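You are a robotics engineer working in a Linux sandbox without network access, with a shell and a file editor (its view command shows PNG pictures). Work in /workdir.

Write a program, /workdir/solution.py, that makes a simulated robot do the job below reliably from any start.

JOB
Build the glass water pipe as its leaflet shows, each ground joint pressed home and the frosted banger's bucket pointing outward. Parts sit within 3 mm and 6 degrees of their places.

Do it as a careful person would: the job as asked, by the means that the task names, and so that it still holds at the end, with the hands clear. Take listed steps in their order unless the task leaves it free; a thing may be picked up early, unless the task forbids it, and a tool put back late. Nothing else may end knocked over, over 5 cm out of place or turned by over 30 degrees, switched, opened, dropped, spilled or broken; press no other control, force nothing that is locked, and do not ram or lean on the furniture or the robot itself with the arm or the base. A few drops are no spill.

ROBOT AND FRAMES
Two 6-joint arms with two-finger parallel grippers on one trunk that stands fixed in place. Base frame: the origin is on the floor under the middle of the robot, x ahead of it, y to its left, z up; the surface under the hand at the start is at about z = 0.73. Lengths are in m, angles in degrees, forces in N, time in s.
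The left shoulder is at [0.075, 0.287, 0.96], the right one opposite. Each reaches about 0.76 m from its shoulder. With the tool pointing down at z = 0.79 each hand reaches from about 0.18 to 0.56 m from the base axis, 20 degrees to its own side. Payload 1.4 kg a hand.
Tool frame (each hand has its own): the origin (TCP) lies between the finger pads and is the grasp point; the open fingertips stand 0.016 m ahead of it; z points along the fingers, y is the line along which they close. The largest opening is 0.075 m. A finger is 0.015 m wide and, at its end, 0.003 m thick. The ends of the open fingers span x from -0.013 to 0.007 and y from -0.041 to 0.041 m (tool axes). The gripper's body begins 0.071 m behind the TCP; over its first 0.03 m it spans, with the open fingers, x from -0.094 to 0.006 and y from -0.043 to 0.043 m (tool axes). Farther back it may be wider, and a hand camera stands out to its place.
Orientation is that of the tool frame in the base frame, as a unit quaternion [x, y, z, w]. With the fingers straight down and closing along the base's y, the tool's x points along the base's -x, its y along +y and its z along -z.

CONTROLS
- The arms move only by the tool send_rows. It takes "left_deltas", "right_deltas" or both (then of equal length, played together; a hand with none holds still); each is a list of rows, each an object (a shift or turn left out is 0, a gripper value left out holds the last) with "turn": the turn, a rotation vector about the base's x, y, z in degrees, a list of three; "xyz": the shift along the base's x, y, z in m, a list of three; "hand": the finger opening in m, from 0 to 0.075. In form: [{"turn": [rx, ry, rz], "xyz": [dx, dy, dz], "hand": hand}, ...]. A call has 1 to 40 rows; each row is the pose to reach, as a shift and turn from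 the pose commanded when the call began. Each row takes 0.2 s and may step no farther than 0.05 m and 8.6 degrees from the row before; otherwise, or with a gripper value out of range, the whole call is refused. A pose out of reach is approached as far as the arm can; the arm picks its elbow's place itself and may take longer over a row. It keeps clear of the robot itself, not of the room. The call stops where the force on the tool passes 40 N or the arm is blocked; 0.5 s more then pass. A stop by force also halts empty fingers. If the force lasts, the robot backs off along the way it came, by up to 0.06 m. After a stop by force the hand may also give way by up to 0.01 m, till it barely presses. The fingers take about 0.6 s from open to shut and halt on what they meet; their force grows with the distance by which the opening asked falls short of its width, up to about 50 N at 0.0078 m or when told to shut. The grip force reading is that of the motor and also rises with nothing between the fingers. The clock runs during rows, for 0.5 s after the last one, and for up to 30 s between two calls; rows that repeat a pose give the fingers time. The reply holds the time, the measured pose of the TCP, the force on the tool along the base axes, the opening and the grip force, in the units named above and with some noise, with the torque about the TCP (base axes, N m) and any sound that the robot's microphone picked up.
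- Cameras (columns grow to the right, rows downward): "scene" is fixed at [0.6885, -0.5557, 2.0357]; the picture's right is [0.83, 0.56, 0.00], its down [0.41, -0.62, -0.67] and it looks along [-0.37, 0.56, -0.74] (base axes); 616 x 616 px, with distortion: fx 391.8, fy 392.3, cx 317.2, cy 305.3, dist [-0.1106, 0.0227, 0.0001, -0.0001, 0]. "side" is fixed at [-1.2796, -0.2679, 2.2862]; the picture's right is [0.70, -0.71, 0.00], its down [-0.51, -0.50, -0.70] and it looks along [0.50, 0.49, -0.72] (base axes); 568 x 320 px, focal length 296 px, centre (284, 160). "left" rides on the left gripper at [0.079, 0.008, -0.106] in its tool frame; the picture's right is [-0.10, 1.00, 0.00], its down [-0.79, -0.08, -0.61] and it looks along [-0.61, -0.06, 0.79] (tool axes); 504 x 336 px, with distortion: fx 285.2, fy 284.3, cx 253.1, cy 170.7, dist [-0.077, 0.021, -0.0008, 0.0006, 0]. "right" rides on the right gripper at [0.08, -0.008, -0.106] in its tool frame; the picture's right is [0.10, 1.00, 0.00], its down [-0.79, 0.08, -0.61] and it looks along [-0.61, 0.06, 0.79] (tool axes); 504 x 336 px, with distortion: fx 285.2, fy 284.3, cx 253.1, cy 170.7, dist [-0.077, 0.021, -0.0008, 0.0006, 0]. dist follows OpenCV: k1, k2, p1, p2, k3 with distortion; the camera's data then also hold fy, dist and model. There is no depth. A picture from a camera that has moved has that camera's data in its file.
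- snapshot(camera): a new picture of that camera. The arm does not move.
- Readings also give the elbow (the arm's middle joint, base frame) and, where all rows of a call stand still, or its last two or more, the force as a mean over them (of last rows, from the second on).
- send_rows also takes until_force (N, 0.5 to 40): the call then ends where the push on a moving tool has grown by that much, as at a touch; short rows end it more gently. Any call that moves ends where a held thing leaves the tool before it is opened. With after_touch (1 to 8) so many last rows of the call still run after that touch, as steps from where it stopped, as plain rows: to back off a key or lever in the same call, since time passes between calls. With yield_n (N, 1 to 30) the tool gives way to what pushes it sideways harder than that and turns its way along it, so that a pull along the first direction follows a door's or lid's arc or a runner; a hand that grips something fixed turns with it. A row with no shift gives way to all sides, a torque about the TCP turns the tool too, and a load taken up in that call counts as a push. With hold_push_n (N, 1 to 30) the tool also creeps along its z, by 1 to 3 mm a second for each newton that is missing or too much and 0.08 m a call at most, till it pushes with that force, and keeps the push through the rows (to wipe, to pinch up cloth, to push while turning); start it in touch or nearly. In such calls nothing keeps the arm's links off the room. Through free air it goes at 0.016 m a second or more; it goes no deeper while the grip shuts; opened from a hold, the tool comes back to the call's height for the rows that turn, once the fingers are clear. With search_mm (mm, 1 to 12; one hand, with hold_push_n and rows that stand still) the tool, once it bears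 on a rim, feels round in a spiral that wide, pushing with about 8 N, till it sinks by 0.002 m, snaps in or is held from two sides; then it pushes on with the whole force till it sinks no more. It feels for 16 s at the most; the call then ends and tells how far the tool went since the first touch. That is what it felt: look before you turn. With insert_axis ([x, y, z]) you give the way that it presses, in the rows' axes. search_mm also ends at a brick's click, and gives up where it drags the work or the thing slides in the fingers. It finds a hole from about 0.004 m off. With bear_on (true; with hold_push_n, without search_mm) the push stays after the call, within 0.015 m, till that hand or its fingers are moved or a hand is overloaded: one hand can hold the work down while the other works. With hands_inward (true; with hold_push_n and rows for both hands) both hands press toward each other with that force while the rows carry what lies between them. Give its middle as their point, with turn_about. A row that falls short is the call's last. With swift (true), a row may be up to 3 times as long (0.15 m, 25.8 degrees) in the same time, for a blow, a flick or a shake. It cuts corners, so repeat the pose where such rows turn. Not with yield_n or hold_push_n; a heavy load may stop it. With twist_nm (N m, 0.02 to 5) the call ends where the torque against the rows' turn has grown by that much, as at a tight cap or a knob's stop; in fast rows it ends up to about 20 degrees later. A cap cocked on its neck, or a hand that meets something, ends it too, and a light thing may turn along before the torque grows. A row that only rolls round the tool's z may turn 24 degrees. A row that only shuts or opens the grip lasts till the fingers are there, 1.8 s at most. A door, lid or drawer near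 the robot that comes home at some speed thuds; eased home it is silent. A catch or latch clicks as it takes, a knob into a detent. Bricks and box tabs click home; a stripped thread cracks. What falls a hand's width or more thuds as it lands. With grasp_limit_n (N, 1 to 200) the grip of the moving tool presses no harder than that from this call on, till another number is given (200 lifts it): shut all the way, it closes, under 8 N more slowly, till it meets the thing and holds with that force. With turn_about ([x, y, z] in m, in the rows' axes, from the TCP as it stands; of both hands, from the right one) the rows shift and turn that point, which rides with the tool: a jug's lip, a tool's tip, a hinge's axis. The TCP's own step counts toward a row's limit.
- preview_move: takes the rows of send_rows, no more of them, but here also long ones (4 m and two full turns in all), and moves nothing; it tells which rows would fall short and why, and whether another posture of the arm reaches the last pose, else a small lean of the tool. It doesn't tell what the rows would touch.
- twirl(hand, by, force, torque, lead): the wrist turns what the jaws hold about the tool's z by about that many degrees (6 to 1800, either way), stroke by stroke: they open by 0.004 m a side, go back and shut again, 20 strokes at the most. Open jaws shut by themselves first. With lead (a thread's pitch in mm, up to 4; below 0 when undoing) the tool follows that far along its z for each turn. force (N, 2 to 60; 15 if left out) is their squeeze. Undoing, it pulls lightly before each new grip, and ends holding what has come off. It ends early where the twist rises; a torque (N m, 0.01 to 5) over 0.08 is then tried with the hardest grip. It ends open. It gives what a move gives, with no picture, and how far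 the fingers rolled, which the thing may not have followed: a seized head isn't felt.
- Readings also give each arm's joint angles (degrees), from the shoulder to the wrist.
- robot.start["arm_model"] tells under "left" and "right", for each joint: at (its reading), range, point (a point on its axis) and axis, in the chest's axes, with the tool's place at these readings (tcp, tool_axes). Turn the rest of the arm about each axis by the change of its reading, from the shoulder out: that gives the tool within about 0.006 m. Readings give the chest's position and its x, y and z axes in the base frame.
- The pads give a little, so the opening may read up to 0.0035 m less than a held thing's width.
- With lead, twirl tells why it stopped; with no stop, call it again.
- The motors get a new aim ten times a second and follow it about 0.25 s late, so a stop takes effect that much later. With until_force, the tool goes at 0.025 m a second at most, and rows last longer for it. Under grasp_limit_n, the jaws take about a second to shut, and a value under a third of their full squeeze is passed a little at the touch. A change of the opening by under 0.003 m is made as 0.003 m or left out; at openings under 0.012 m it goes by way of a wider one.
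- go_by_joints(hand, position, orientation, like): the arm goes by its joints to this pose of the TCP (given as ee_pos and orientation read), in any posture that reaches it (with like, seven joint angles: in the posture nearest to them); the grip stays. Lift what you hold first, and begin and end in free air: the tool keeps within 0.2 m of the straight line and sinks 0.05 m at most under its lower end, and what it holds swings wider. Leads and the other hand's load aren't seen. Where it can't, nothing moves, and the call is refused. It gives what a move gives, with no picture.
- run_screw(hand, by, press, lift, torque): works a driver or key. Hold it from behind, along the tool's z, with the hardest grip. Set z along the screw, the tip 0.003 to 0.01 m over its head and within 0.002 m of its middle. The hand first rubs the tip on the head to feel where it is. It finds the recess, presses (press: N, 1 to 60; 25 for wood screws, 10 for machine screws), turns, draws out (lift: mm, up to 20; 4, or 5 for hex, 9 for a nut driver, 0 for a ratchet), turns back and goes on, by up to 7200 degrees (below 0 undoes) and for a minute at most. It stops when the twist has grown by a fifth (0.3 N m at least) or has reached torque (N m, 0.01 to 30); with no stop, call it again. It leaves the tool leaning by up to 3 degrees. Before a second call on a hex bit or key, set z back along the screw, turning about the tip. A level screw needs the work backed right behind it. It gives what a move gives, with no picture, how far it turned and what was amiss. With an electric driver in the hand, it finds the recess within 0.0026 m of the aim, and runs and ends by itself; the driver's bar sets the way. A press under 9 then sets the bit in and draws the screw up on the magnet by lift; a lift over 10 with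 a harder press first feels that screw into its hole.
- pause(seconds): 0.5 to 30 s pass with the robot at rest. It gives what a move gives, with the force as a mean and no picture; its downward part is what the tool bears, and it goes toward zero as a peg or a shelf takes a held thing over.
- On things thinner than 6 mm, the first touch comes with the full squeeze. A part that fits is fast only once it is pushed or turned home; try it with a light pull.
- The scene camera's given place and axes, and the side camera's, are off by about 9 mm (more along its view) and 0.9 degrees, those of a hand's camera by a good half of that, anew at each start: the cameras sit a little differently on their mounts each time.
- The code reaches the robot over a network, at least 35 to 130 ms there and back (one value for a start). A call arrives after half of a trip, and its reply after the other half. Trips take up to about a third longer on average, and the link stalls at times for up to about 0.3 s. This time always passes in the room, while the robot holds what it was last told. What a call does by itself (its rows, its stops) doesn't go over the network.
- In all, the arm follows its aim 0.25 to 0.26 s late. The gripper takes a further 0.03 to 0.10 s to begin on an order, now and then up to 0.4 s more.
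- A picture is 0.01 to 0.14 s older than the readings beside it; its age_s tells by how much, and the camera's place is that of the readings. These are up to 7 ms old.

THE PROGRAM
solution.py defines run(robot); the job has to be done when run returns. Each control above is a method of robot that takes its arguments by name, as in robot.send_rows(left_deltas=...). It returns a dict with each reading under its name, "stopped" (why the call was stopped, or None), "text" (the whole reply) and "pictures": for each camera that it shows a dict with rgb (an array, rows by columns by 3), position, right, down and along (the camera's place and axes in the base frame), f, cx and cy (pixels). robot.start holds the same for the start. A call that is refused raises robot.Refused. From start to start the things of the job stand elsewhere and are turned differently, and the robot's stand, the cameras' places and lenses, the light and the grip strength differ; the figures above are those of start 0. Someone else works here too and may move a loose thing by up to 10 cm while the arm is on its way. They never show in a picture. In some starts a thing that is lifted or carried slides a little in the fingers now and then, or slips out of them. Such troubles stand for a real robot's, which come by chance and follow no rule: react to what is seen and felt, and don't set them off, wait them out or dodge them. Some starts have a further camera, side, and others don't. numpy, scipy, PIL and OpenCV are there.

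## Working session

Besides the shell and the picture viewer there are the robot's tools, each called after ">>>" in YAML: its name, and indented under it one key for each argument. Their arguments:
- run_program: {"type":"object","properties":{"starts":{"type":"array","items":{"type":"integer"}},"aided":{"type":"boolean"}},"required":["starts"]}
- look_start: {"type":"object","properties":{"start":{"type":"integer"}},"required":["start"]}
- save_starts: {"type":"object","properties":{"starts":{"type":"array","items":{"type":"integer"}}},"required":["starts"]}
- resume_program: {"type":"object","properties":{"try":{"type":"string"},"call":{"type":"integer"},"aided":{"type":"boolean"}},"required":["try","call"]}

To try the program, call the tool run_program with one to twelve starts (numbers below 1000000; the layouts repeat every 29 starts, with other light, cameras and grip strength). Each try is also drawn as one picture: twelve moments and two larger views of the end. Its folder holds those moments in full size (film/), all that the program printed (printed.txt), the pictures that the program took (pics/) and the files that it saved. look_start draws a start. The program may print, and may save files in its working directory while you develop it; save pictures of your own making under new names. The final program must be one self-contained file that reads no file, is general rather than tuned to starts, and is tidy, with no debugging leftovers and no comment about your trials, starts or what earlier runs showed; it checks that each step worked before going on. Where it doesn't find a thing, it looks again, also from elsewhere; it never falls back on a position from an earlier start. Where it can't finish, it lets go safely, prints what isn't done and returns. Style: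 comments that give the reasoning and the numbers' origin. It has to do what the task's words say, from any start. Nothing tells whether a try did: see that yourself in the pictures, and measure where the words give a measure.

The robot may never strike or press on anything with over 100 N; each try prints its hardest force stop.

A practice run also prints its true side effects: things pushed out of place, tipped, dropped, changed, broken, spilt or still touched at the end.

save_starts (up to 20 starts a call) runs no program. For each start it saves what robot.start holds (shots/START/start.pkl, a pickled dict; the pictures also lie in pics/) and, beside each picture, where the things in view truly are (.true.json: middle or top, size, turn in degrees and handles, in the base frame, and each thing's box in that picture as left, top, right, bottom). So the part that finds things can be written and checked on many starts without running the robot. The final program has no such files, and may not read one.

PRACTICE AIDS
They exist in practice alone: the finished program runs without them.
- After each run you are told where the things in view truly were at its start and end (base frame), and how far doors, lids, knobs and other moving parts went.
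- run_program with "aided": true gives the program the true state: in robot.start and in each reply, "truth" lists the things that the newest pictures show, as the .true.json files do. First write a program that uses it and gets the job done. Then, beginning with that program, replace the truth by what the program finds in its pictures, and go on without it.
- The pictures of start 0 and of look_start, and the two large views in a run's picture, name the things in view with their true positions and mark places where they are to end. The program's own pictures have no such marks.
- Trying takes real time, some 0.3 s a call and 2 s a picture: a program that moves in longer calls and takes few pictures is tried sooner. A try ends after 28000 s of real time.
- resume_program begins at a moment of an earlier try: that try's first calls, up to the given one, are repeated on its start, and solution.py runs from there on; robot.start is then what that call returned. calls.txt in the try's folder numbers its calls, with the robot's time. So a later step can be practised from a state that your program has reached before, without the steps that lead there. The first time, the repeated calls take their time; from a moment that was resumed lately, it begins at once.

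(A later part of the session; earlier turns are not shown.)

```bash
cd /workdir && f(){ awk -v a=$2 -v b=$3 '$1>=a && $1<=b' runs/019_start$1/log.txt | cut -c1-200; }; f 1106 268 378; echo; f 1112 415 445;  f 1112 480 570 | grep -v "look l+r 0..s$"
```

```text
 268  340.8   enter frosted banger
 270  340.8     look l+r 0.3s ag 0.51 err/reclaim catcher[-1.6 0.7 1.9 3.2] tilt true 4 est 0.2 left [-2.2 -0.2 43.4] pag 0.91 inhand [23.8 14.6 16.9]
 270  340.8     confirm frosted banger True 0.51
 273  344.2       settle True [1.0 -0.8 3.2]
 275  344.2     look l+r 0.3s ag 0.47 err/reclaim catcher[-0.9 0.5 1.9 4.0] tilt true 4 est 0.7 left [-2.4 -0.0 25.4] pag 0.88 inhand [23.8 14.6 16.8]
 275  344.2     confirm frosted banger True 0.47
 279  349.5       play r 7 F [2.3 1.5 2.7] op 28.4 
 280  351.1       play r 5 F [2.6 1.3 4.8] op 28.4 
 282  351.1     look l+r 0.3s ag 0.39 err/reclaim catcher[-1.0 1.3 2.0 3.9] tilt true 4 est 0.6 left [-0.9 0.4 17.6] pag 0.90 inhand [23.9 14.6 16.7]
 282  351.1     confirm frosted banger False 0.39
 286  353.9     look l+r 0.3s ag 0.39 err/reclaim catcher[-1.3 1.0 2.1 3.9] tilt true 4 est 0.4 left [-0.6 0.6 34.3] pag 0.92 inhand [23.9 14.6 16.7]
 286  353.9     confirm frosted banger False 0.39
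 291  357.3     look l+r 0.3s ag 0.41 err/reclaim catcher[-1.7 1.1 1.8 4.2] tilt true 4 est 0.6 left [2.0 0.2 29.5] pag 0.89 inhand [23.9 14.6 16.9]
 291  357.3     confirm frosted banger False 0.41
 295  362.3       play r 6 F [0.9 0.4 3.1] op 28.4 
 296  363.9       play r 5 F [1.8 0.9 4.4] op 28.4 
 298  363.9     look l+r 0.3s ag 0.35 err/reclaim catcher[-1.2 0.2 2.7 3.8 4.0] tilt true 5 est 0.5 left [1.2 0.5 16.9] pag 0.90 inhand [24.0 14.6 16.7]
 298  363.9     confirm frosted banger False 0.35
 298  363.9   press_home frosted banger
 299  366.6       play r 6 F [2.2 0.3 6.1] op 28.4 
 300  369.2       play r 10 F [-0.8 -1.9  5.7] op 27.7 
 301  371.8       play r 10 F [ 1.6 -1.1  6.8] op 27.7 
 302  373.9       play r 8 F [ 3.6 -0.4  7.1] op 27.7 
 303  376.5   pressed frosted banger 17 3
 305  376.5     look l+r 0.3s ag 0.10 err/reclaim catcher[-9.8 5.3 15.0 30.6] tilt true 38 est 3.0 left [13.4 4.0 12.1] pag 0.89 inhand [24.0 14.6 16.7]
 305  376.5     confirm frosted banger False 0.10
 305  376.5 PRINT frosted banger: it does not go down into its socket
 305  376.5   recover frosted banger
 307  382.0   set_down frosted banger
 309  392.4     look r 0.2s ag 0.03 err[-10.1 5.2 15.5 33.6] tilt true 39 est 0.4 inhand [24.0 14.6 16.7]
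 309  392.4     confirm frosted banger False 0.03
 311  394.0     look r 0.2s ag 0.05 err[-9.1 6.0 16.4 32.8] tilt true 38 est 0.4 inhand [24.0 14.6 16.7]
 311  394.0     confirm frosted banger False 0.05
 317  404.1 ===== small ash catcher on left rack
 317  404.1   plan 1.9s left seat merit 4.94 grip [-0.0 0.0 77.0] w 25 pick yaw -8 pitch 15 put yaw -24 pitch 15
 317  404.1   take small ash catcher
 319  408.5     look l 0.1s ag 0.92 err/left rack[0.1 0.5 0.1] tilt true 0 est 0.2
 322  411.1     look l 0.1s ag 0.89 err/left rack[0.1 0.5 0.1] tilt true 0 est 0.2
 323  412.7       play l 2 F [-0.6  0.4  0.6] op 25.1 
 324  414.3   present small ash catcher
 326  417.6     look l 0.2s ag 0.74 err/long downstem[-1.6 1.1 0.3] tilt true 1 est 1.4 left [1.1 -1.8 36.4] pag 0.84 inhand [9.5 -0.4 37.0]
 327  421.8   enter small ash catcher
 329  421.8     look l+r 0.3s ag 0.53 err/long downstem[-1.4 1.2 0.6] tilt true 1 est 1.8 left [1.3 -2.0 35.8] pag 0.88 inhand [9.4 -0.5 37.3]
 329  421.8     confirm small ash catcher True 0.53
 334  425.1     look l+r 0.3s ag 0.63 err/long downstem[-2.0 0.3 1.7] tilt true 3 est 0.4 left [1.2 0.6 29.6] pag 0.89 inhand [9.3 -0.5 37.6]
 334  425.1     confirm small ash catcher True 0.63
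 338  430.2       play l 6 F [ 3.9 -1.2  5.9] op 25.1 
 340  430.2     look l+r 0.3s ag 0.63 err/long downstem[-1.8 1.2 1.0] tilt true 3 est 0.3 left [-0.0 0.8 19.3] pag 0.74 inhand [9.4 -0.5 37.6]
 340  430.2     confirm small ash catcher True 0.63
 344  433.0     look l+r 0.4s ag 0.63 err/long downstem[-1.3 1.0 1.4] tilt true 3 est 0.2 left [0.4 0.1 27.9] pag 0.88 inhand [9.4 -0.5 37.8]
 344  433.0     confirm small ash catcher True 0.63
 347  437.4       play l 6 F [ 2.6 -1.6  0.4] op 25.1 
 349  437.4     look l+r 0.4s ag 0.59 err/long downstem[-1.0 0.5 1.9] tilt true 3 est 0.3 left [1.7 -1.5 8.4] pag 0.73 inhand [9.3 -0.5 37.7]
 349  437.4     confirm small ash catcher True 0.59
 349  437.4   press_home small ash catcher
 350  439.9       play l 4 F [ 5.2 -2.6  0.7] op 25.1 
 351  441.4       play l 5 F [ 3.8 -1.4  2.6] op 25.1 
 352  442.8       play l 4 F [ 3.6 -1.5  4.5] op 25.1 
 353  445.2       play l 9 F [ 2.7 -1.1  7.3] op 25.1 
 354  447.6       play l 9 F [-0.2  0.3  8.7] op 25.1 
 355  450.0       play l 9 F [-3.1  2.  11.6] op 25.1 heard: snap
 356  452.2   pressed small ash catcher 16 4
 360  455.0     look l+r 0.3s ag 0.79 err/long downstem[-0.6 0.1 -0.6] tilt true 0 est 0.6 left [0.2 0.0 0.6] pag 0.80
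 361  459.3 ===== frosted banger on None
 361  459.3   examine frosted banger
 363  462.0     look l 0.2s ag 0.01 err[-3.3 43.6 -14.6 78.3] tilt true 90 est 0.3
 363  462.0     confirm frosted banger False 0.01
 363  462.0   find frosted banger False 0.9s 
 365  466.9     look l 0.1s
 365  466.9   find frosted banger True 2.3s [0.1 0.3 1.0 -0.3]
 365  466.9   plan 7.3s right table [338.5 -165.3 746.0] merit 2.24 grip [-10.6 -46.8 23.0] w 30 pick yaw -6 pitch 10 put yaw 117 pitch -13
 365  466.9   take frosted banger
 365  466.9       route right None
 368  484.5     look r 0.2s ag 0.34 err[0.0 0.3 1.1 -0.3] tilt true 90 est 90.3
 368  484.5     confirm frosted banger False 0.34
 368  484.5 PRINT frosted banger: it is not where it was
 368  484.5   recover frosted banger
 369  488.8 ===== frosted banger on None
 369  488.8   examine frosted banger
 371  491.5     look l 0.2s
 371  491.5   find frosted banger True 0.8s [-0.4 -0.2 0.1 -0.7]
 373  496.8     look l 0.2s ag 0.57 err[-0.5 -0.2 0.7 -0.3] tilt true 90 est 90.3
 373  496.8     confirm frosted banger True 0.57
 373  496.8   find frosted banger True 1.6s [0.5 -0.1 0.1 -7.9]
 373  496.8   plan 7.7s right table [310.7 -243.0 746.0] merit 2.28 grip [-5.3 -45.4 21.5] w 30 pick yaw 161 pitch -16 put yaw -68 pitch -8
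 373  496.8   take frosted banger
 373  496.8       route right None
 376  515.0     look r 0.1s ag 0.12 err[0.5 -0.1 0.1 -7.9] tilt true 90 est 99.1
 376  515.0     confirm frosted banger False 0.12
 376  515.0 PRINT frosted banger: it is not where it was
 376  515.0   recover frosted banger
 377  520.8 ===== frosted banger on None
 377  520.8   examine frosted banger

 415  602.8       play r 2 F [-1.8 -0.1  0.4] op 10.4 
 416  604.5   present bubble cap
 416  604.5       route right None
 419  611.4     look r 0.2s ag 0.85 err/banger liner[-0.3 -0.5 0.5] tilt true 0 est 1.3 left [1.6 -1.2 30.4] pag 0.86 inhand [3.9 0.1 24.0]
 420  615.7   enter bubble cap
 422  615.7     look l+r 0.4s ag 0.83 err/banger liner[0.5 0.5 -0.5] tilt true 0 est 1.6 left [0.9 -1.2 31.4] pag 0.88 inhand [4.4 -0.0 22.9]
 427  619.1     look l+r 0.3s ag 0.85 err/banger liner[1.0 0.3 -0.2] tilt true 2 est 0.4 left [-0.0 0.8 16.0] pag 0.69 inhand [4.7 0.0 22.9]
 431  624.0       play r 5 F [4.6 2.1 2.3] op 10.4 
 433  624.0     look l+r 0.4s ag 0.91 err/banger liner[0.1 0.6 0.4] tilt true 2 est 0.4 left [-0.1 0.5 0.4] pag 0.79 inhand [4.6 0.0 23.2]
 433  624.0   press_home bubble cap
 434  626.2       play r 4 F [2.6 1.3 3.6] op 10.4 
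 435  628.6       play r 9 F [1.3 0.4 5.3] op 10.4 
 436  631.0       play r 9 F [0.1 0.2 8.8] op 10.4 
 437  633.5       play r 9 F [-1.9 -0.9 11.7] op 10.4 
 438  635.5       play r 7 F [-1.5 -0.9 13.9] op 10.4 
 439  637.9   pressed bubble cap 18 7
 441  637.9     look l+r 0.3s ag 0.85 err/banger liner[1.3 0.4 0.3] tilt true 1 est 1.3 left [1.0 0.9 4.2] pag 0.74 inhand [4.8 0.0 23.3]
 441  637.9 PRINT bubble cap: it does not go down into its socket
 441  637.9   recover bubble cap
 443  643.6   set_down bubble cap
 443  643.6       route right None
 444  646.0   set_down bubble cap
 444  646.0       route right None
 445  648.4   set_down bubble cap
 445  648.4       route right None
 480  696.6       play l 5 F [ 3.9 -2.1  2.6] op 29.9 
 481  698.2       play l 5 F [ 2.5 -1.3  4.6] op 29.9 
 482  701.0       play l 11 F [ 0.7 -0.5  7.1] op 29.9 
 483  703.7       play l 10 F [ 0.3 -0.1 10.3] op 29.9 
 484  706.3       play l 10 F [-2.5  1.2 12.7] op 29.9 heard: snap
 485  709.2   pressed round bowl 17 8
 489  712.1     look l+r 0.3s ag 0.90 err/short downstem[-0.3 0.1 -0.5] tilt true 0 est 0.3 left [0.1 -0.1 0.5] pag 0.92
 489  712.1     confirm banger liner False 0.23
 490  716.1 ===== banger liner on frosted banger
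 490  716.1   examine banger liner
 492  718.8     look r 0.2s
 492  718.8   find banger liner True 0.1s [0.8 0.9 0.1]
 494  723.9     look r 0.1s ag 0.06 err/frosted banger[1.4 0.5 0.4] tilt true 0 est 0.3 left [-0.0 -0.0 -0.3] pag 0.27
 494  723.9     confirm banger liner False 0.06
 494  723.9   find banger liner False 0.2s 
 494  723.9   -> examine False
 494  723.9   survey 
 506  740.9   find banger liner False 0.4s 
 510  747.4   find banger liner False 0.6s 
 514  757.0   find banger liner False 0.6s 
 518  767.6   find banger liner False 0.6s 
 522  773.0   find banger liner False 0.7s 
 526  783.3   find banger liner False 1.1s 
 530  792.7   find banger liner False 1.4s 
 534  800.9   find banger liner False 1.5s 
 538  817.5   find banger liner False 1.7s 
 538  817.5   -> survey False
 538  817.5 PRINT banger liner: banger liner not found
 538  817.5   recover banger liner
 540  827.2 ===== banger liner on frosted banger
 540  827.2   examine banger liner
 542  829.9     look r 0.2s
 542  829.9   find banger liner True 0.1s [1.6 0.8 0.2]
 544  833.8     look r 0.1s ag 0.21 err/frosted banger[1.4 0.5 0.6] tilt true 0 est 0.1 left [-0.0 -0.0 -0.5] pag 0.63
 544  833.8     confirm banger liner False 0.21
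 544  833.8   find banger liner True 0.2s [1.9 1.0 0.2]
 544  833.8 ===== bubble cap on None
 544  833.8   survey 
 556  849.2   find bubble cap True 1.3s [1.3 -0.0 -0.8]
 556  849.2 ===== bowl lid on left rack
 556  849.2   plan 0.3s left seat merit 3.90 grip [-4.5 1.2 35.0] w 13 pick yaw -10 pitch 24 put yaw -50 pitch 24
 556  849.2   take bowl lid
 558  853.7     look l 0.2s ag 0.88 err/left rack[0.8 -0.3 0.2] tilt true 0 est 0.3
 562  857.1     look l 0.1s ag 0.90 err/left rack[0.8 -0.3 0.2] tilt true 0 est 0.3
 565  861.2       play l 2 F [-0.2  0.2 -0.4] op 12.6 
 566  862.8   present bowl lid
 568  866.2     look l 0.2s ag 0.78 err/round bowl[-0.3 0.2 0.7] tilt true 0 est 0.1 left [0.2 0.8 29.7] pag 0.92 inhand [3.9 -0.0 21.5]
 569  870.8   enter bowl lid
```

```bash
cd /workdir; tail -5 net/v5.log; ps aux | grep train | head; wc -l src/*.py; cat mk.sh
```

```text
params 72615 pictures 6849 137
0.02 505 loss 0.4498 979 966 971 700 845 855 936 945 867 889 771 899 835 657 686
agent    11677  0.0  0.0   4320  2656 ?        S    06:41   0:00 grep train
    21 src/00_head.py
   107 src/10_math.py
    93 src/20_kin.py
   136 src/30_solids.py
    67 src/40_kit.py
   345 src/50_world.py
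   114 src/52_view.py
   358 src/55_plan.py
   108 src/60_motion.py
   231 src/65_eyes.py
   467 src/70_task.py
   617 src/90_network.py
  2664 total
#!/bin/bash
# development build: library + recorder + a script
cat src/[0-9]*.py devrec.py devtruth.py "$@" > solution.py; python3 -c "import ast;ast.parse(open('solution.py').read())"
```

```bash
cd /workdir; cat src/00_head.py src/10_math.py src/20_kin.py src/30_solids.py src/40_kit.py
```

```text
"""Builds the stacking glass water pipe in the order of its leaflet.

A joint takes a part only within about 2 mm, while the arms' readings are off by several times that. So all work is
done by sight. The hand cameras' pictures are split into the looks of the kit's things, the outlines of their known
shapes are fitted to those, and the same fit keeps track of the arms' own errors. One hand carries a part while the
other one's camera watches the joint from the side. A ground joint is pressed until it is heard to snap home.
No place is assumed: the base, the racks and the parts are looked for, and looked for again when they have moved.
"""
import base64
import copy
import functools
import itertools
import lzma

import cv2
import numpy as np
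from numpy.lib.stride_tricks import sliding_window_view
from scipy.sparse.csgraph import dijkstra
from scipy.spatial import ConvexHull
from scipy.spatial.transform import Rotation

# ----------------------------------------------------------------------------- rigid motions
# A pose is a 4 x 4 matrix. Most helpers also take stacks of them, for the planner's sake.

UP = np.array([0.0, 0.0, 1.0])
MM = 1e-3
DEG = np.pi / 180


def length(v):
    return np.linalg.norm(v, axis=-1)


def unit(v):
    return v / (length(v)[..., None] + 1e-12)


def skew(v):
    return np.array([[0, -v[2], v[1]], [v[2], 0, -v[0]], [-v[1], v[0], 0]])


def turn(rotvec):
    """Rotation matrix of a rotation vector in radians."""
    rotvec = np.array(rotvec, float)
    return Rotation.from_rotvec(rotvec.reshape(-1, 3)).as_matrix().reshape(rotvec.shape + (3,))


def rotvec_of(matrix):
    return Rotation.from_matrix(matrix).as_rotvec()


def frame(place=(0, 0, 0), axes=np.eye(3)):
    pose = np.zeros(np.broadcast_shapes(np.shape(place)[:-1], np.shape(axes)[:-2]) + (4, 4))
    pose[..., :3, :3], pose[..., :3, 3], pose[..., 3, 3] = axes, place, 1
    return pose


def upright(place, yaw=0.0):
    return frame(place, turn(np.multiply.outer(yaw, UP)))


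def shifted(pose, by):
    return frame(pose[..., :3, 3] + by, pose[..., :3, :3])


def inverse(pose):
    back = pose[..., :3, :3].swapaxes(-1, -2)
    return frame(-(back @ pose[..., :3, 3:])[..., 0], back)


def carry(pose, points):
    """Points given in a pose's frame, seen from outside it."""
    moved = np.asarray(points) @ pose[..., :3, :3].swapaxes(-1, -2)
    return moved + (pose[:, None, :3, 3] if pose.ndim == moved.ndim == 3 else pose[..., :3, 3])


def nudge(step):
    """The small motion with this shift and rotation vector."""
    return frame(step[:3], turn(step[3:]))


def adjoint(pose):
    """Maps a small motion in a frame's own axes to the same motion about the world's origin."""
    out = np.zeros((6, 6))
    out[:3, :3] = out[3:, 3:] = pose[:3, :3]
    out[:3, 3:] = skew(pose[:3, 3]) @ pose[:3, :3]
    return out


def between(a, b):
    """Shift and rotation vector, in the world's axes, that lead from pose a to pose b."""
    return (b - a)[:3, 3], rotvec_of(b[:3, :3] @ a[:3, :3].T)


def moved_by(pose, shift, rotvec):
    return frame(pose[:3, 3] + shift, turn(rotvec) @ pose[:3, :3])


def angle_between(a, b):
    return np.arccos(np.clip((unit(a) * unit(b)).sum(-1), -1, 1))


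def swing(a, b):
    """The shortest rotation that takes direction a to direction b."""
    axis = np.cross(a, b)
    if length(axis) < 1e-9:
        axis = np.cross(a, [0.36, 0.48, 0.8]) * 1e-9
    return turn(unit(axis * 1e6) * np.arctan2(length(axis), a @ b))


def heading(v):
    return np.arctan2(v[..., 1], v[..., 0])


def wrapped(angle):
    return (angle + np.pi) % (2 * np.pi) - np.pi


def tool_axes(yaw, pitch):
    """Fingers closing level, pointing along this heading, pitched this far forward of straight down."""
    return turn(np.multiply.outer(yaw, UP)) @ turn(np.multiply.outer(np.pi - pitch, (0, 1, 0)))


def combinations(*choices):
    """Every combination of these values, one flat array for each."""
    return [values.ravel() for values in np.meshgrid(*choices, indexing="ij")]


# ----------------------------------------------------------------------------- the arms
# Joint ranges and link lengths are those of robot.start["arm_model"], turned back to zero angles.
# side is 1 for the left arm and -1 for the right one, its mirror image.

JOINT_LOW = np.array([-148, -88, 2, -88, 2, -118]) * DEG
JOINT_HIGH = np.array([173, 118, 175, 88, 178, 118]) * DEG
ELBOW_STRAIGHT = np.arctan2(0.06, 0.245)
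UPPER_ARM, FOREARM, WRIST_LINK, TOOL_LENGTH, TOOL_OFFSET = 0.264, np.hypot(0.06, 0.245), 0.074, 0.1663, 0.044
# Per N m, what each joint gives beyond its reading: fitted to where the hand cameras find themselves in many postures.
GIVE = np.array([0, 0.044, 0.05, 0.36, 0.88, 0]) * DEG
# N m per radian with which each joint follows its aim: the force reading over the joints' lag while pressing.
STIFFNESS = np.array([80, 80, 80, 10, 10, 10])
MOST_LAG = 12 * DEG  # from about 13 degrees between a joint and its aim, the arm counts as blocked
SHOULDER = {side: np.array([0.06, 0.3 * side, 0.96]) for side in (1, -1)}


def arm_plane(yaw):
    """The level directions along and across the upright plane in which the arm folds."""
    c, s = np.cos(yaw), np.sin(yaw)
    return np.stack([c, s, 0 * c], -1), np.stack([-s, c, 0 * c], -1)


def leaning(angle, first, second):
    return np.cos(angle)[..., None] * first + np.sin(angle)[..., None] * second


def forward(side, q):
    """Tool pose, and a point on each joint's axis with its direction."""
    q1, q2, q3, q4, q5, q6 = np.moveaxis(q, -1, 0)
    out, across = arm_plane(-side * q1)
    link, hinge = leaning(q2 + q3 + q4, UP, out), leaning(q2 + q3 + q4, out, -UP)
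    z = leaning(q5, -side * across, link)
    x = leaning(-side * q6, hinge, np.cross(z, hinge))
    shoulder = SHOULDER[side] + 0.02 * out
    elbow = shoulder + UPPER_ARM * leaning(q2, UP, out)
    fourth = elbow + FOREARM * leaning(q2 + q3 - ELBOW_STRAIGHT, UP, out)
    wrist = fourth + WRIST_LINK * link
    tool = frame(wrist + TOOL_OFFSET * x + TOOL_LENGTH * z, np.stack([x, np.cross(z, x), z], -1))
    points = np.stack([shoulder - 0.02 * out, shoulder, elbow, fourth, wrist, wrist + 0.035 * z], -2)
    return tool, points, np.stack([0 * out - side * UP, across, across, across, -side * hinge, -side * z], -2)


def joints_for(side, pose):
    """Joint angles, elbow up, for a tool pose; out of reach the elbow comes out overstretched."""
    x, z = pose[..., :3, 0], pose[..., :3, 2]
    wrist = pose[..., :3, 3] - TOOL_OFFSET * x - TOOL_LENGTH * z - SHOULDER[side]
    out, across = arm_plane(heading(wrist))
    lean = np.arctan2((z * out).sum(-1), z[..., 2]) % (2 * np.pi)
    reach = (wrist * out).sum(-1) - WRIST_LINK * np.sin(lean) - 0.02
    rise = wrist[..., 2] - WRIST_LINK * np.cos(lean)
    cosine = (reach ** 2 + rise ** 2 - UPPER_ARM ** 2 - FOREARM ** 2) / (2 * UPPER_ARM * FOREARM)
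    bend = np.where(cosine <= 1, np.arccos(np.clip(cosine, -1, 1)), 1 - cosine)
    q2 = np.arctan2(reach, rise) - np.arctan2(FOREARM * np.sin(bend), UPPER_ARM + FOREARM * np.cos(bend))
    q3 = bend + ELBOW_STRAIGHT
    hinge = leaning(lean, out, -UP)
    roll = np.arctan2((x * np.cross(z, hinge)).sum(-1), (x * hinge).sum(-1))
    return np.stack([-side * heading(wrist), q2, q3, lean - q2 - q3, angle_between(z, -side * across), -side * roll], -1)


def joint_margin(q):
    """How far, as an angle, the nearest joint is from its stop. The elbow counts half from straight,
    where a few degrees give next to no further reach, and stops short of folding onto the trunk.
    The fifth joint keeps away from its ends, where the fourth and sixth line up."""
    elbow, fifth = q[..., 2], q[..., 4]
    return np.minimum.reduce([np.minimum(q - JOINT_LOW, JOINT_HIGH - q).min(-1), 150 * DEG - elbow,
                              (elbow - ELBOW_STRAIGHT) / 2 - 5 * DEG, 75 * DEG - abs(fifth - 90 * DEG)])


def sag(q):
    """By how much each joint gives under the arm's weight: the torque in N m, from rough masses, times GIVE."""
    _, q2, q3, q4, q5, _ = np.moveaxis(q, -1, 0)
    fourth = np.sin(q2 + q3 + q4) * (1.125 + 0.59 * np.sin(q5))
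    third = fourth + 5.07 * np.sin(q2 + q3 - ELBOW_STRAIGHT)
    return GIVE * np.stack([0 * q2, third + 8.29 * np.sin(q2), third, fourth, -0.59 * np.cos(q5) * np.cos(q2 + q3 + q4), 0 * q2], -1)


def lag_per_newton(points, axes, through):
    """By how much each joint has to be aimed past its place for a push straight down through a point."""
    return (np.cross(axes, through - points) @ -UP) * (1 / STIFFNESS + GIVE)


def calibration(side):
    """The readings are right, on average, for a tool that points down in the middle of its workspace. An error in a
    joint thus comes with a small motion of the whole arm about its shoulder that makes up for it there.
    Gives that motion for each joint's error, and for the sag."""
    places = np.transpose(combinations((0.34, 0.49), (0.2 * side, 0.43 * side), (0.89, 1.07)))
    q = joints_for(side, frame(places, tool_axes(0.0, 0.0)))
    _, points, axes = forward(side, q)
    by_joint = np.cross(axes, places[:, None] - points).swapaxes(1, 2)
    undo = -np.linalg.pinv(np.concatenate([np.c_[np.eye(3), skew(SHOULDER[side] - place)] for place in places]))
    return undo @ by_joint.reshape(-1, 6), undo @ (by_joint @ sag(q)[..., None]).ravel()


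# ----------------------------------------------------------------------------- solids
# Each solid can give its outline as seen from a place, the distance along rays to it and the
# clearance of points from it. All three work in the solid's own frame.

class Lathe:
    """Solid of revolution about z, from (height, radius) pairs in mm."""

    def __init__(self, look, profile, pose=None):
        self.look, self.pose = look, frame() if pose is None else pose
        self.z, self.r = (np.array(profile, float) * MM).T
        sloped = np.flatnonzero(np.diff(self.z) > 1e-6)
        self.z0, self.z1, self.r0 = self.z[sloped], self.z[sloped + 1], self.r[sloped]
        self.slope = (self.r[sloped + 1] - self.r0) / (self.z1 - self.z0)
        self.middle = UP * (self.z[0] + self.z[-1]) / 2
        self.radius = np.hypot(self.z - self.middle[2], self.r).max()

    def skin(self):
        """Rings of points over the surface, some 10 mm apart, one of each ring on the x axis."""
        way = np.r_[0, np.cumsum(np.hypot(np.diff(self.z), np.diff(self.r)))]
        stops = np.unique(np.concatenate([np.linspace(a, b, 2 + int((b - a) / 0.012)) for a, b in zip(way, way[1:])]))
        stops, angles = combinations(stops, np.arange(8) * np.pi / 4)
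        r = np.interp(stops, way, self.r)
        return np.c_[r * np.cos(angles), r * np.sin(angles), np.interp(stops, way, self.z)]

    def outline(self, eye, spacing):
        """Points that may lie on the outline, with the outline's direction and an outward direction."""
        cosine = (self.r0 + self.slope * (eye[2] - self.z0)) / max(np.hypot(*eye[:2]), 1e-9)
        rows = []
        for z0, z1, r0, slope, c in zip(self.z0, self.z1, self.r0, self.slope, cosine):
            count = int(round(np.hypot(1, slope) * (z1 - z0) / spacing))
            for sign in (-1, 1) if abs(c) < 1 and count else ():
                dz = (np.arange(count) + 0.5) / count * (z1 - z0)
                rows.append(np.broadcast_arrays(z0 + dz, r0 + slope * dz, heading(eye) + sign * np.arccos(c), slope, 0))
        for z, r in zip(self.z, self.r):
            count = max(int(2 * np.pi * r / spacing), 6)
            rows.append(np.broadcast_arrays(z, r, (np.arange(count) + 0.5) * 2 * np.pi / count, 0, 1))
        z, r, angle, slope, is_rim = np.concatenate(rows, 1)
        c, s = np.cos(angle), np.sin(angle)
        along = np.where(is_rim[:, None] > 0, np.c_[-s, c, 0 * c], np.c_[slope * c, slope * s, 1 + 0 * c])
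        points = np.c_[r * c, r * s, z]
        # A rim seen edge on has no outside of its own, so outward also means away from the middle.
        return points, along, np.c_[c, s, is_rim * np.sign(z - self.middle[2]) * 0.02]

    def hit(self, eye, rays):
        dz = np.where(abs(rays[:, 2:]) < 1e-9, 1e-9, rays[:, 2:])
        ta, tb = (self.z0 - eye[2]) / dz, (self.z1 - eye[2]) / dz
        enter, leave = np.minimum(ta, tb), np.maximum(ta, tb)
        r_eye, r_rate = self.r0 + self.slope * (eye[2] - self.z0), self.slope * dz
        a = (rays[:, :2] ** 2).sum(1)[:, None] - r_rate ** 2
        b = (rays[:, :2] @ eye[:2])[:, None] - r_eye * r_rate
        c = eye[:2] @ eye[:2] - r_eye ** 2
        square = b * b - a * c
        wall = (-b - np.sqrt(np.maximum(square, 0))) / np.where(abs(a) < 1e-12, 1e-12, a)
        t = np.where((a * enter + 2 * b) * enter + c < 0, enter,
                     np.where((square > 0) & (wall > enter) & (wall < leave), wall, np.inf))
        return np.where(t > 0, t, np.inf).min(1)

    def clearance(self, points):
        z = points[:, 2:]
        nearest = np.clip(z, self.z0, self.z1)
        beside = np.hypot(points[:, :1], points[:, 1:2]) - self.r0 - self.slope * (nearest - self.z0)
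        return np.where(z == nearest, beside, np.hypot(np.maximum(beside, 0), z - nearest)).min(1)


class Block:
    """Convex hull of corner points in mm."""

    def __init__(self, look, corners, pose=None):
        self.look, self.pose = look, frame() if pose is None else pose
        self.corners = np.array(corners, float) * MM
        hull = ConvexHull(self.corners)
        self.planes = np.unique(hull.equations.round(7), axis=0)
        self.middle = (self.corners.min(0) + self.corners.max(0)) / 2
        self.radius = length(self.corners - self.middle).max()
        edges = [(np.delete(hull.simplices[f], k), hull.equations[[f, g]]) for f in range(hull.nsimplex)
                 for k, g in enumerate(hull.neighbors[f]) if f < g]
        self.ends = self.corners[np.array([edge[0] for edge in edges])]
        self.faces = np.array([edge[1] for edge in edges])

    def skin(self):
        return self.corners

    def outline(self, eye, spacing):
        facing = self.faces @ np.append(eye, 1) > 0
        edges = np.flatnonzero(facing[:, 0] != facing[:, 1])
        along = self.ends[edges, 1] - self.ends[edges, 0]
        counts = np.ceil(length(along) / spacing).astype(int)
        which = np.repeat(np.arange(len(edges)), counts)
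        share = (np.arange(len(which)) - (np.cumsum(counts) - counts)[which] + 0.5) / counts[which]
        points = self.ends[edges[which], 0] + share[:, None] * along[which]
        return points, unit(along[which]), self.faces[edges[which], :, :3].sum(1)

    def hit(self, eye, rays):
        rate = rays @ self.planes[:, :3].T
        t = -(self.planes @ np.append(eye, 1)) / np.where(abs(rate) < 1e-12, 1e-12, rate)
        enter, leave = np.where(rate < 0, t, -np.inf).max(1), np.where(rate >= 0, t, np.inf).min(1)
        return np.where((enter < leave) & (enter > 0), enter, np.inf)

    def clearance(self, points):
        return (points @ self.planes[:, :3].T + self.planes[:, 3]).max(1)


def box(look, xs, ys, zs):
    return Block(look, [(x, y, z) for x in xs for y in ys for z in zs])


def rod(look, start, end, radius):
    start, end = np.array(start, float), np.array(end, float)
    return Lathe(look, [(0, radius), (length(end - start), radius)], frame(start * MM, swing(UP, unit(end - start))))


def first_hit(solids, pose, eye, rays):
    """Distance along each unit ray from eye to these solids, which stand at pose."""
    nearest = np.full(len(rays), np.inf)
    for solid in solids:
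        back = inverse(pose @ solid.pose)
        origin, local = carry(back, eye), rays @ back[:3, :3].T
        toward = solid.middle - origin
        near = np.flatnonzero(toward @ toward - np.maximum(local @ toward, 0) ** 2 < solid.radius ** 2)
        if len(near):
            nearest[near] = np.minimum(nearest[near], solid.hit(origin, local[near]))
    return nearest


def clearance_from(solids, pose, points, enough=0.08):
    """Distance of each point from these solids, which stand at pose, not counted beyond enough."""
    nearest, squares = np.full(len(points), enough), np.einsum("ij,ij->i", points, points)
    for solid in solids:
        place = pose @ solid.pose
        middle = carry(place, solid.middle)
        near = np.flatnonzero(squares - points @ (2 * middle) < (solid.radius + enough) ** 2 - middle @ middle)
        if len(near):
            nearest[near] = np.minimum(nearest[near], solid.clearance(carry(inverse(place), points[near])))
    return nearest


# ----------------------------------------------------------------------------- the kit
# Sizes are in mm, each in the thing's own frame. They are measured from outlines in close hand-camera pictures.

TABLE_Z = 0.73
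BENCH_HALF_WIDTH = 0.66  # the wall stands 0.70 m beside the kit's middle
(OTHER, PAPER, BAMBOO, PLATE, CLEAR, RED, BLUE, GREEN, TEAL, PURPLE, AMBER, YELLOW, PINK, BLACK, IVORY) = range(15)
# Seen from the kit's middle, the bench's far right corner holds a heap of cloth, which is simply kept out of.
CORNER = [box(OTHER, (30, 400), (-700, -440), (0, 160))]
RACK_TOP = 29 * MM
RACK = [box(BAMBOO, (-90, 90), (-100, 100), (4, 29))]
LEAFLET = [Block(PAPER, [(x, side * y, z) for x, y, z in ((-96, 210, 0), (38, 210, 265), (96, 150, 0)) for side in (-1, 1)])]
BASE = [Block(PLATE, [(sx * (23 + 25 * np.cos(a)), sy * (85 + 25 * np.sin(a)), z) for sx in (-1, 1) for sy in (-1, 1)
                      for a in np.linspace(0, np.pi / 2, 7) for z in (0, 10.7)]),
        Lathe(CLEAR, [(11, 34), (44, 34), (54, 26), (58, 18.5), (85, 18.5)]),
        Lathe(CLEAR, [(11, 13.3), (78, 13.3)], frame((0, 0.08, 0))),
        Lathe(CLEAR, [(11, 13.3), (78, 13.3)], frame((0, -0.08, 0))),
        rod(CLEAR, (0, 33, 26), (0, 67, 26), 6), rod(CLEAR, (0, -33, 26), (0, -67, 26), 6)]
CHAMBER = [(0, 13.1), (21, 14.1), (21, 19.5), (29, 24), (52, 24), (55, 18.5), (81, 18.5)]
DIFFUSER = [(0, 12.8), (3.5, 12.8), (3.5, 4), (30, 4), (30, 6), (47, 6)]
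SHAPES = {
    "long downstem": [Lathe(RED, [(0, 6.1), (35, 6.1), (35, 8.1), (56, 9.1), (56, 11.7), (81, 11.7)])],
    "small ash catcher": [Lathe(CLEAR, [(0, 6.2), (21, 7.1), (21, 19), (55, 19), (55, 12.5), (79, 12.5)])],
    "short downstem": [Lathe(BLUE, [(0, 6.1), (19, 6.1), (19, 8.1), (40, 9.1), (40, 11.7), (65, 11.7)])],
    "round bowl": [Lathe(YELLOW, [(0, 6.2), (21, 7.1), (21, 11.3), (31, 16), (49, 16)])],
    "bowl lid": [Lathe(BLACK, [(0, 10), (8, 10), (8, 16), (12, 16), (12, 6.7), (27, 6.7)])],
    "first diffuser": [Lathe(AMBER, DIFFUSER)],
    "second diffuser": [Lathe(AMBER, DIFFUSER)],
    "blue chamber": [Lathe(BLUE, CHAMBER)],
    "green chamber": [Lathe(GREEN, CHAMBER)],
    "straight mouthpiece": [Lathe(TEAL, [(0, 13.1), (21, 14.1), (21, 18.8), (42, 15.8), (84, 15), (93, 20), (99, 20)])],
    "reclaim catcher": [Lathe(PURPLE, [(0, 8.1), (21, 9.1), (21, 15), (43, 15), (43, 11), (67, 11)])],
    "frosted banger": [Lathe(CLEAR, [(0, 6.2), (21, 7.1), (21, 9.6), (24, 9.6), (24, 5.3), (37, 5.3)]),
                       rod(CLEAR, (0, 0, 35.5), (0, -2.8, 42.6), 5.3), rod(CLEAR, (0, -2.2, 42), (0, -9.3, 44.8), 5.3),
                       rod(CLEAR, (0, -8, 44.8), (0, -30, 44.8), 5.3),
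                       Lathe(CLEAR, [(22, 15), (55, 15)], frame((0, -0.044, 0)))],
    "banger liner": [Lathe(IVORY, [(0, 10.8), (25, 10.8), (25, 15), (37, 15)])],
    "bubble cap": [Lathe(PINK, [(0, 7), (8, 7), (8, 13.5), (17, 13.5), (22, 10.5), (26, 6), (40, 6)])],
}
# Each part's hole: rack (1 left, -1 right), row, column, height of the part's foot.
SLOTS = {"long downstem": (1, 1, -1, 4), "small ash catcher": (1, 1, 0, 8), "green chamber": (1, 1, 1, 8),
         "short downstem": (1, 0, -1, 4), "round bowl": (1, 0, 0, 8), "first diffuser": (1, -1, -1, 4),
         "bowl lid": (1, -1, 0, 21), "reclaim catcher": (-1, 1, 1, 8), "straight mouthpiece": (-1, 1, 0, 8),
         "blue chamber": (-1, 1, -1, 8), "frosted banger": (-1, 0, 1, 8), "banger liner": (-1, -1, 1, 4),
         "bubble cap": (-1, -1, 0, 21), "second diffuser": (-1, -1, -1, 4)}
# As the leaflet shows: what takes each part, where its foot then is in that one's frame, how deep it is in the socket.
SEATS = {"first diffuser": ("base", (0, 0, 57), 28), "reclaim catcher": ("base", (0, -80, 57), 21),
         "long downstem": ("base", (0, 80, 22.5), 56), "blue chamber": ("base", (0, 0, 64), 21),
         "frosted banger": ("reclaim catcher", (0, 0, 46), 21), "small ash catcher": ("long downstem", (0, 0, 60), 21),
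         "second diffuser": ("blue chamber", (0, 0, 53), 28), "banger liner": ("frosted banger", (0, -44, 29), 25),
         "short downstem": ("small ash catcher", (0, 0, 40), 40), "green chamber": ("blue chamber", (0, 0, 60), 21),
         "bubble cap": ("banger liner", (0, 0, 29), 8), "round bowl": ("short downstem", (0, 0, 44), 21),
         "bowl lid": ("round bowl", (0, 0, 41), 8), "straight mouthpiece": ("green chamber", (0, 0, 60.5), 21)}
# How high over its seat each part's foot is clear of everything; a diffuser's stem stands 19 mm out of its socket.
CLEAR_HEIGHTS = {name: (depth + 19 * name.endswith("chamber")) * MM for name, (_, _, depth) in SEATS.items()}
# The heights over its seat at which a part can land on the socket's rim: with its foot, a downstem also with its cone.
LEDGES = {name: [depth * MM] + [21 * MM] * name.endswith("downstem") for name, (_, _, depth) in SEATS.items()}
# The leaflet's steps 2 to 6. Within a step the order is free; this one leaves the hand most room.
STEPS = [list(SEATS)[first:first + 3] for first in range(0, len(SEATS), 3)]
# These lie loose in their sockets; all other joints are ground cones that snap home.
DROP_IN = {"first diffuser", "second diffuser", "banger liner", "bubble cap", "bowl lid"}


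def slot_pose(name):
    _, row, column, foot = SLOTS[name]
    return frame((0.062 * row, 0.068 * column, foot * MM))
```

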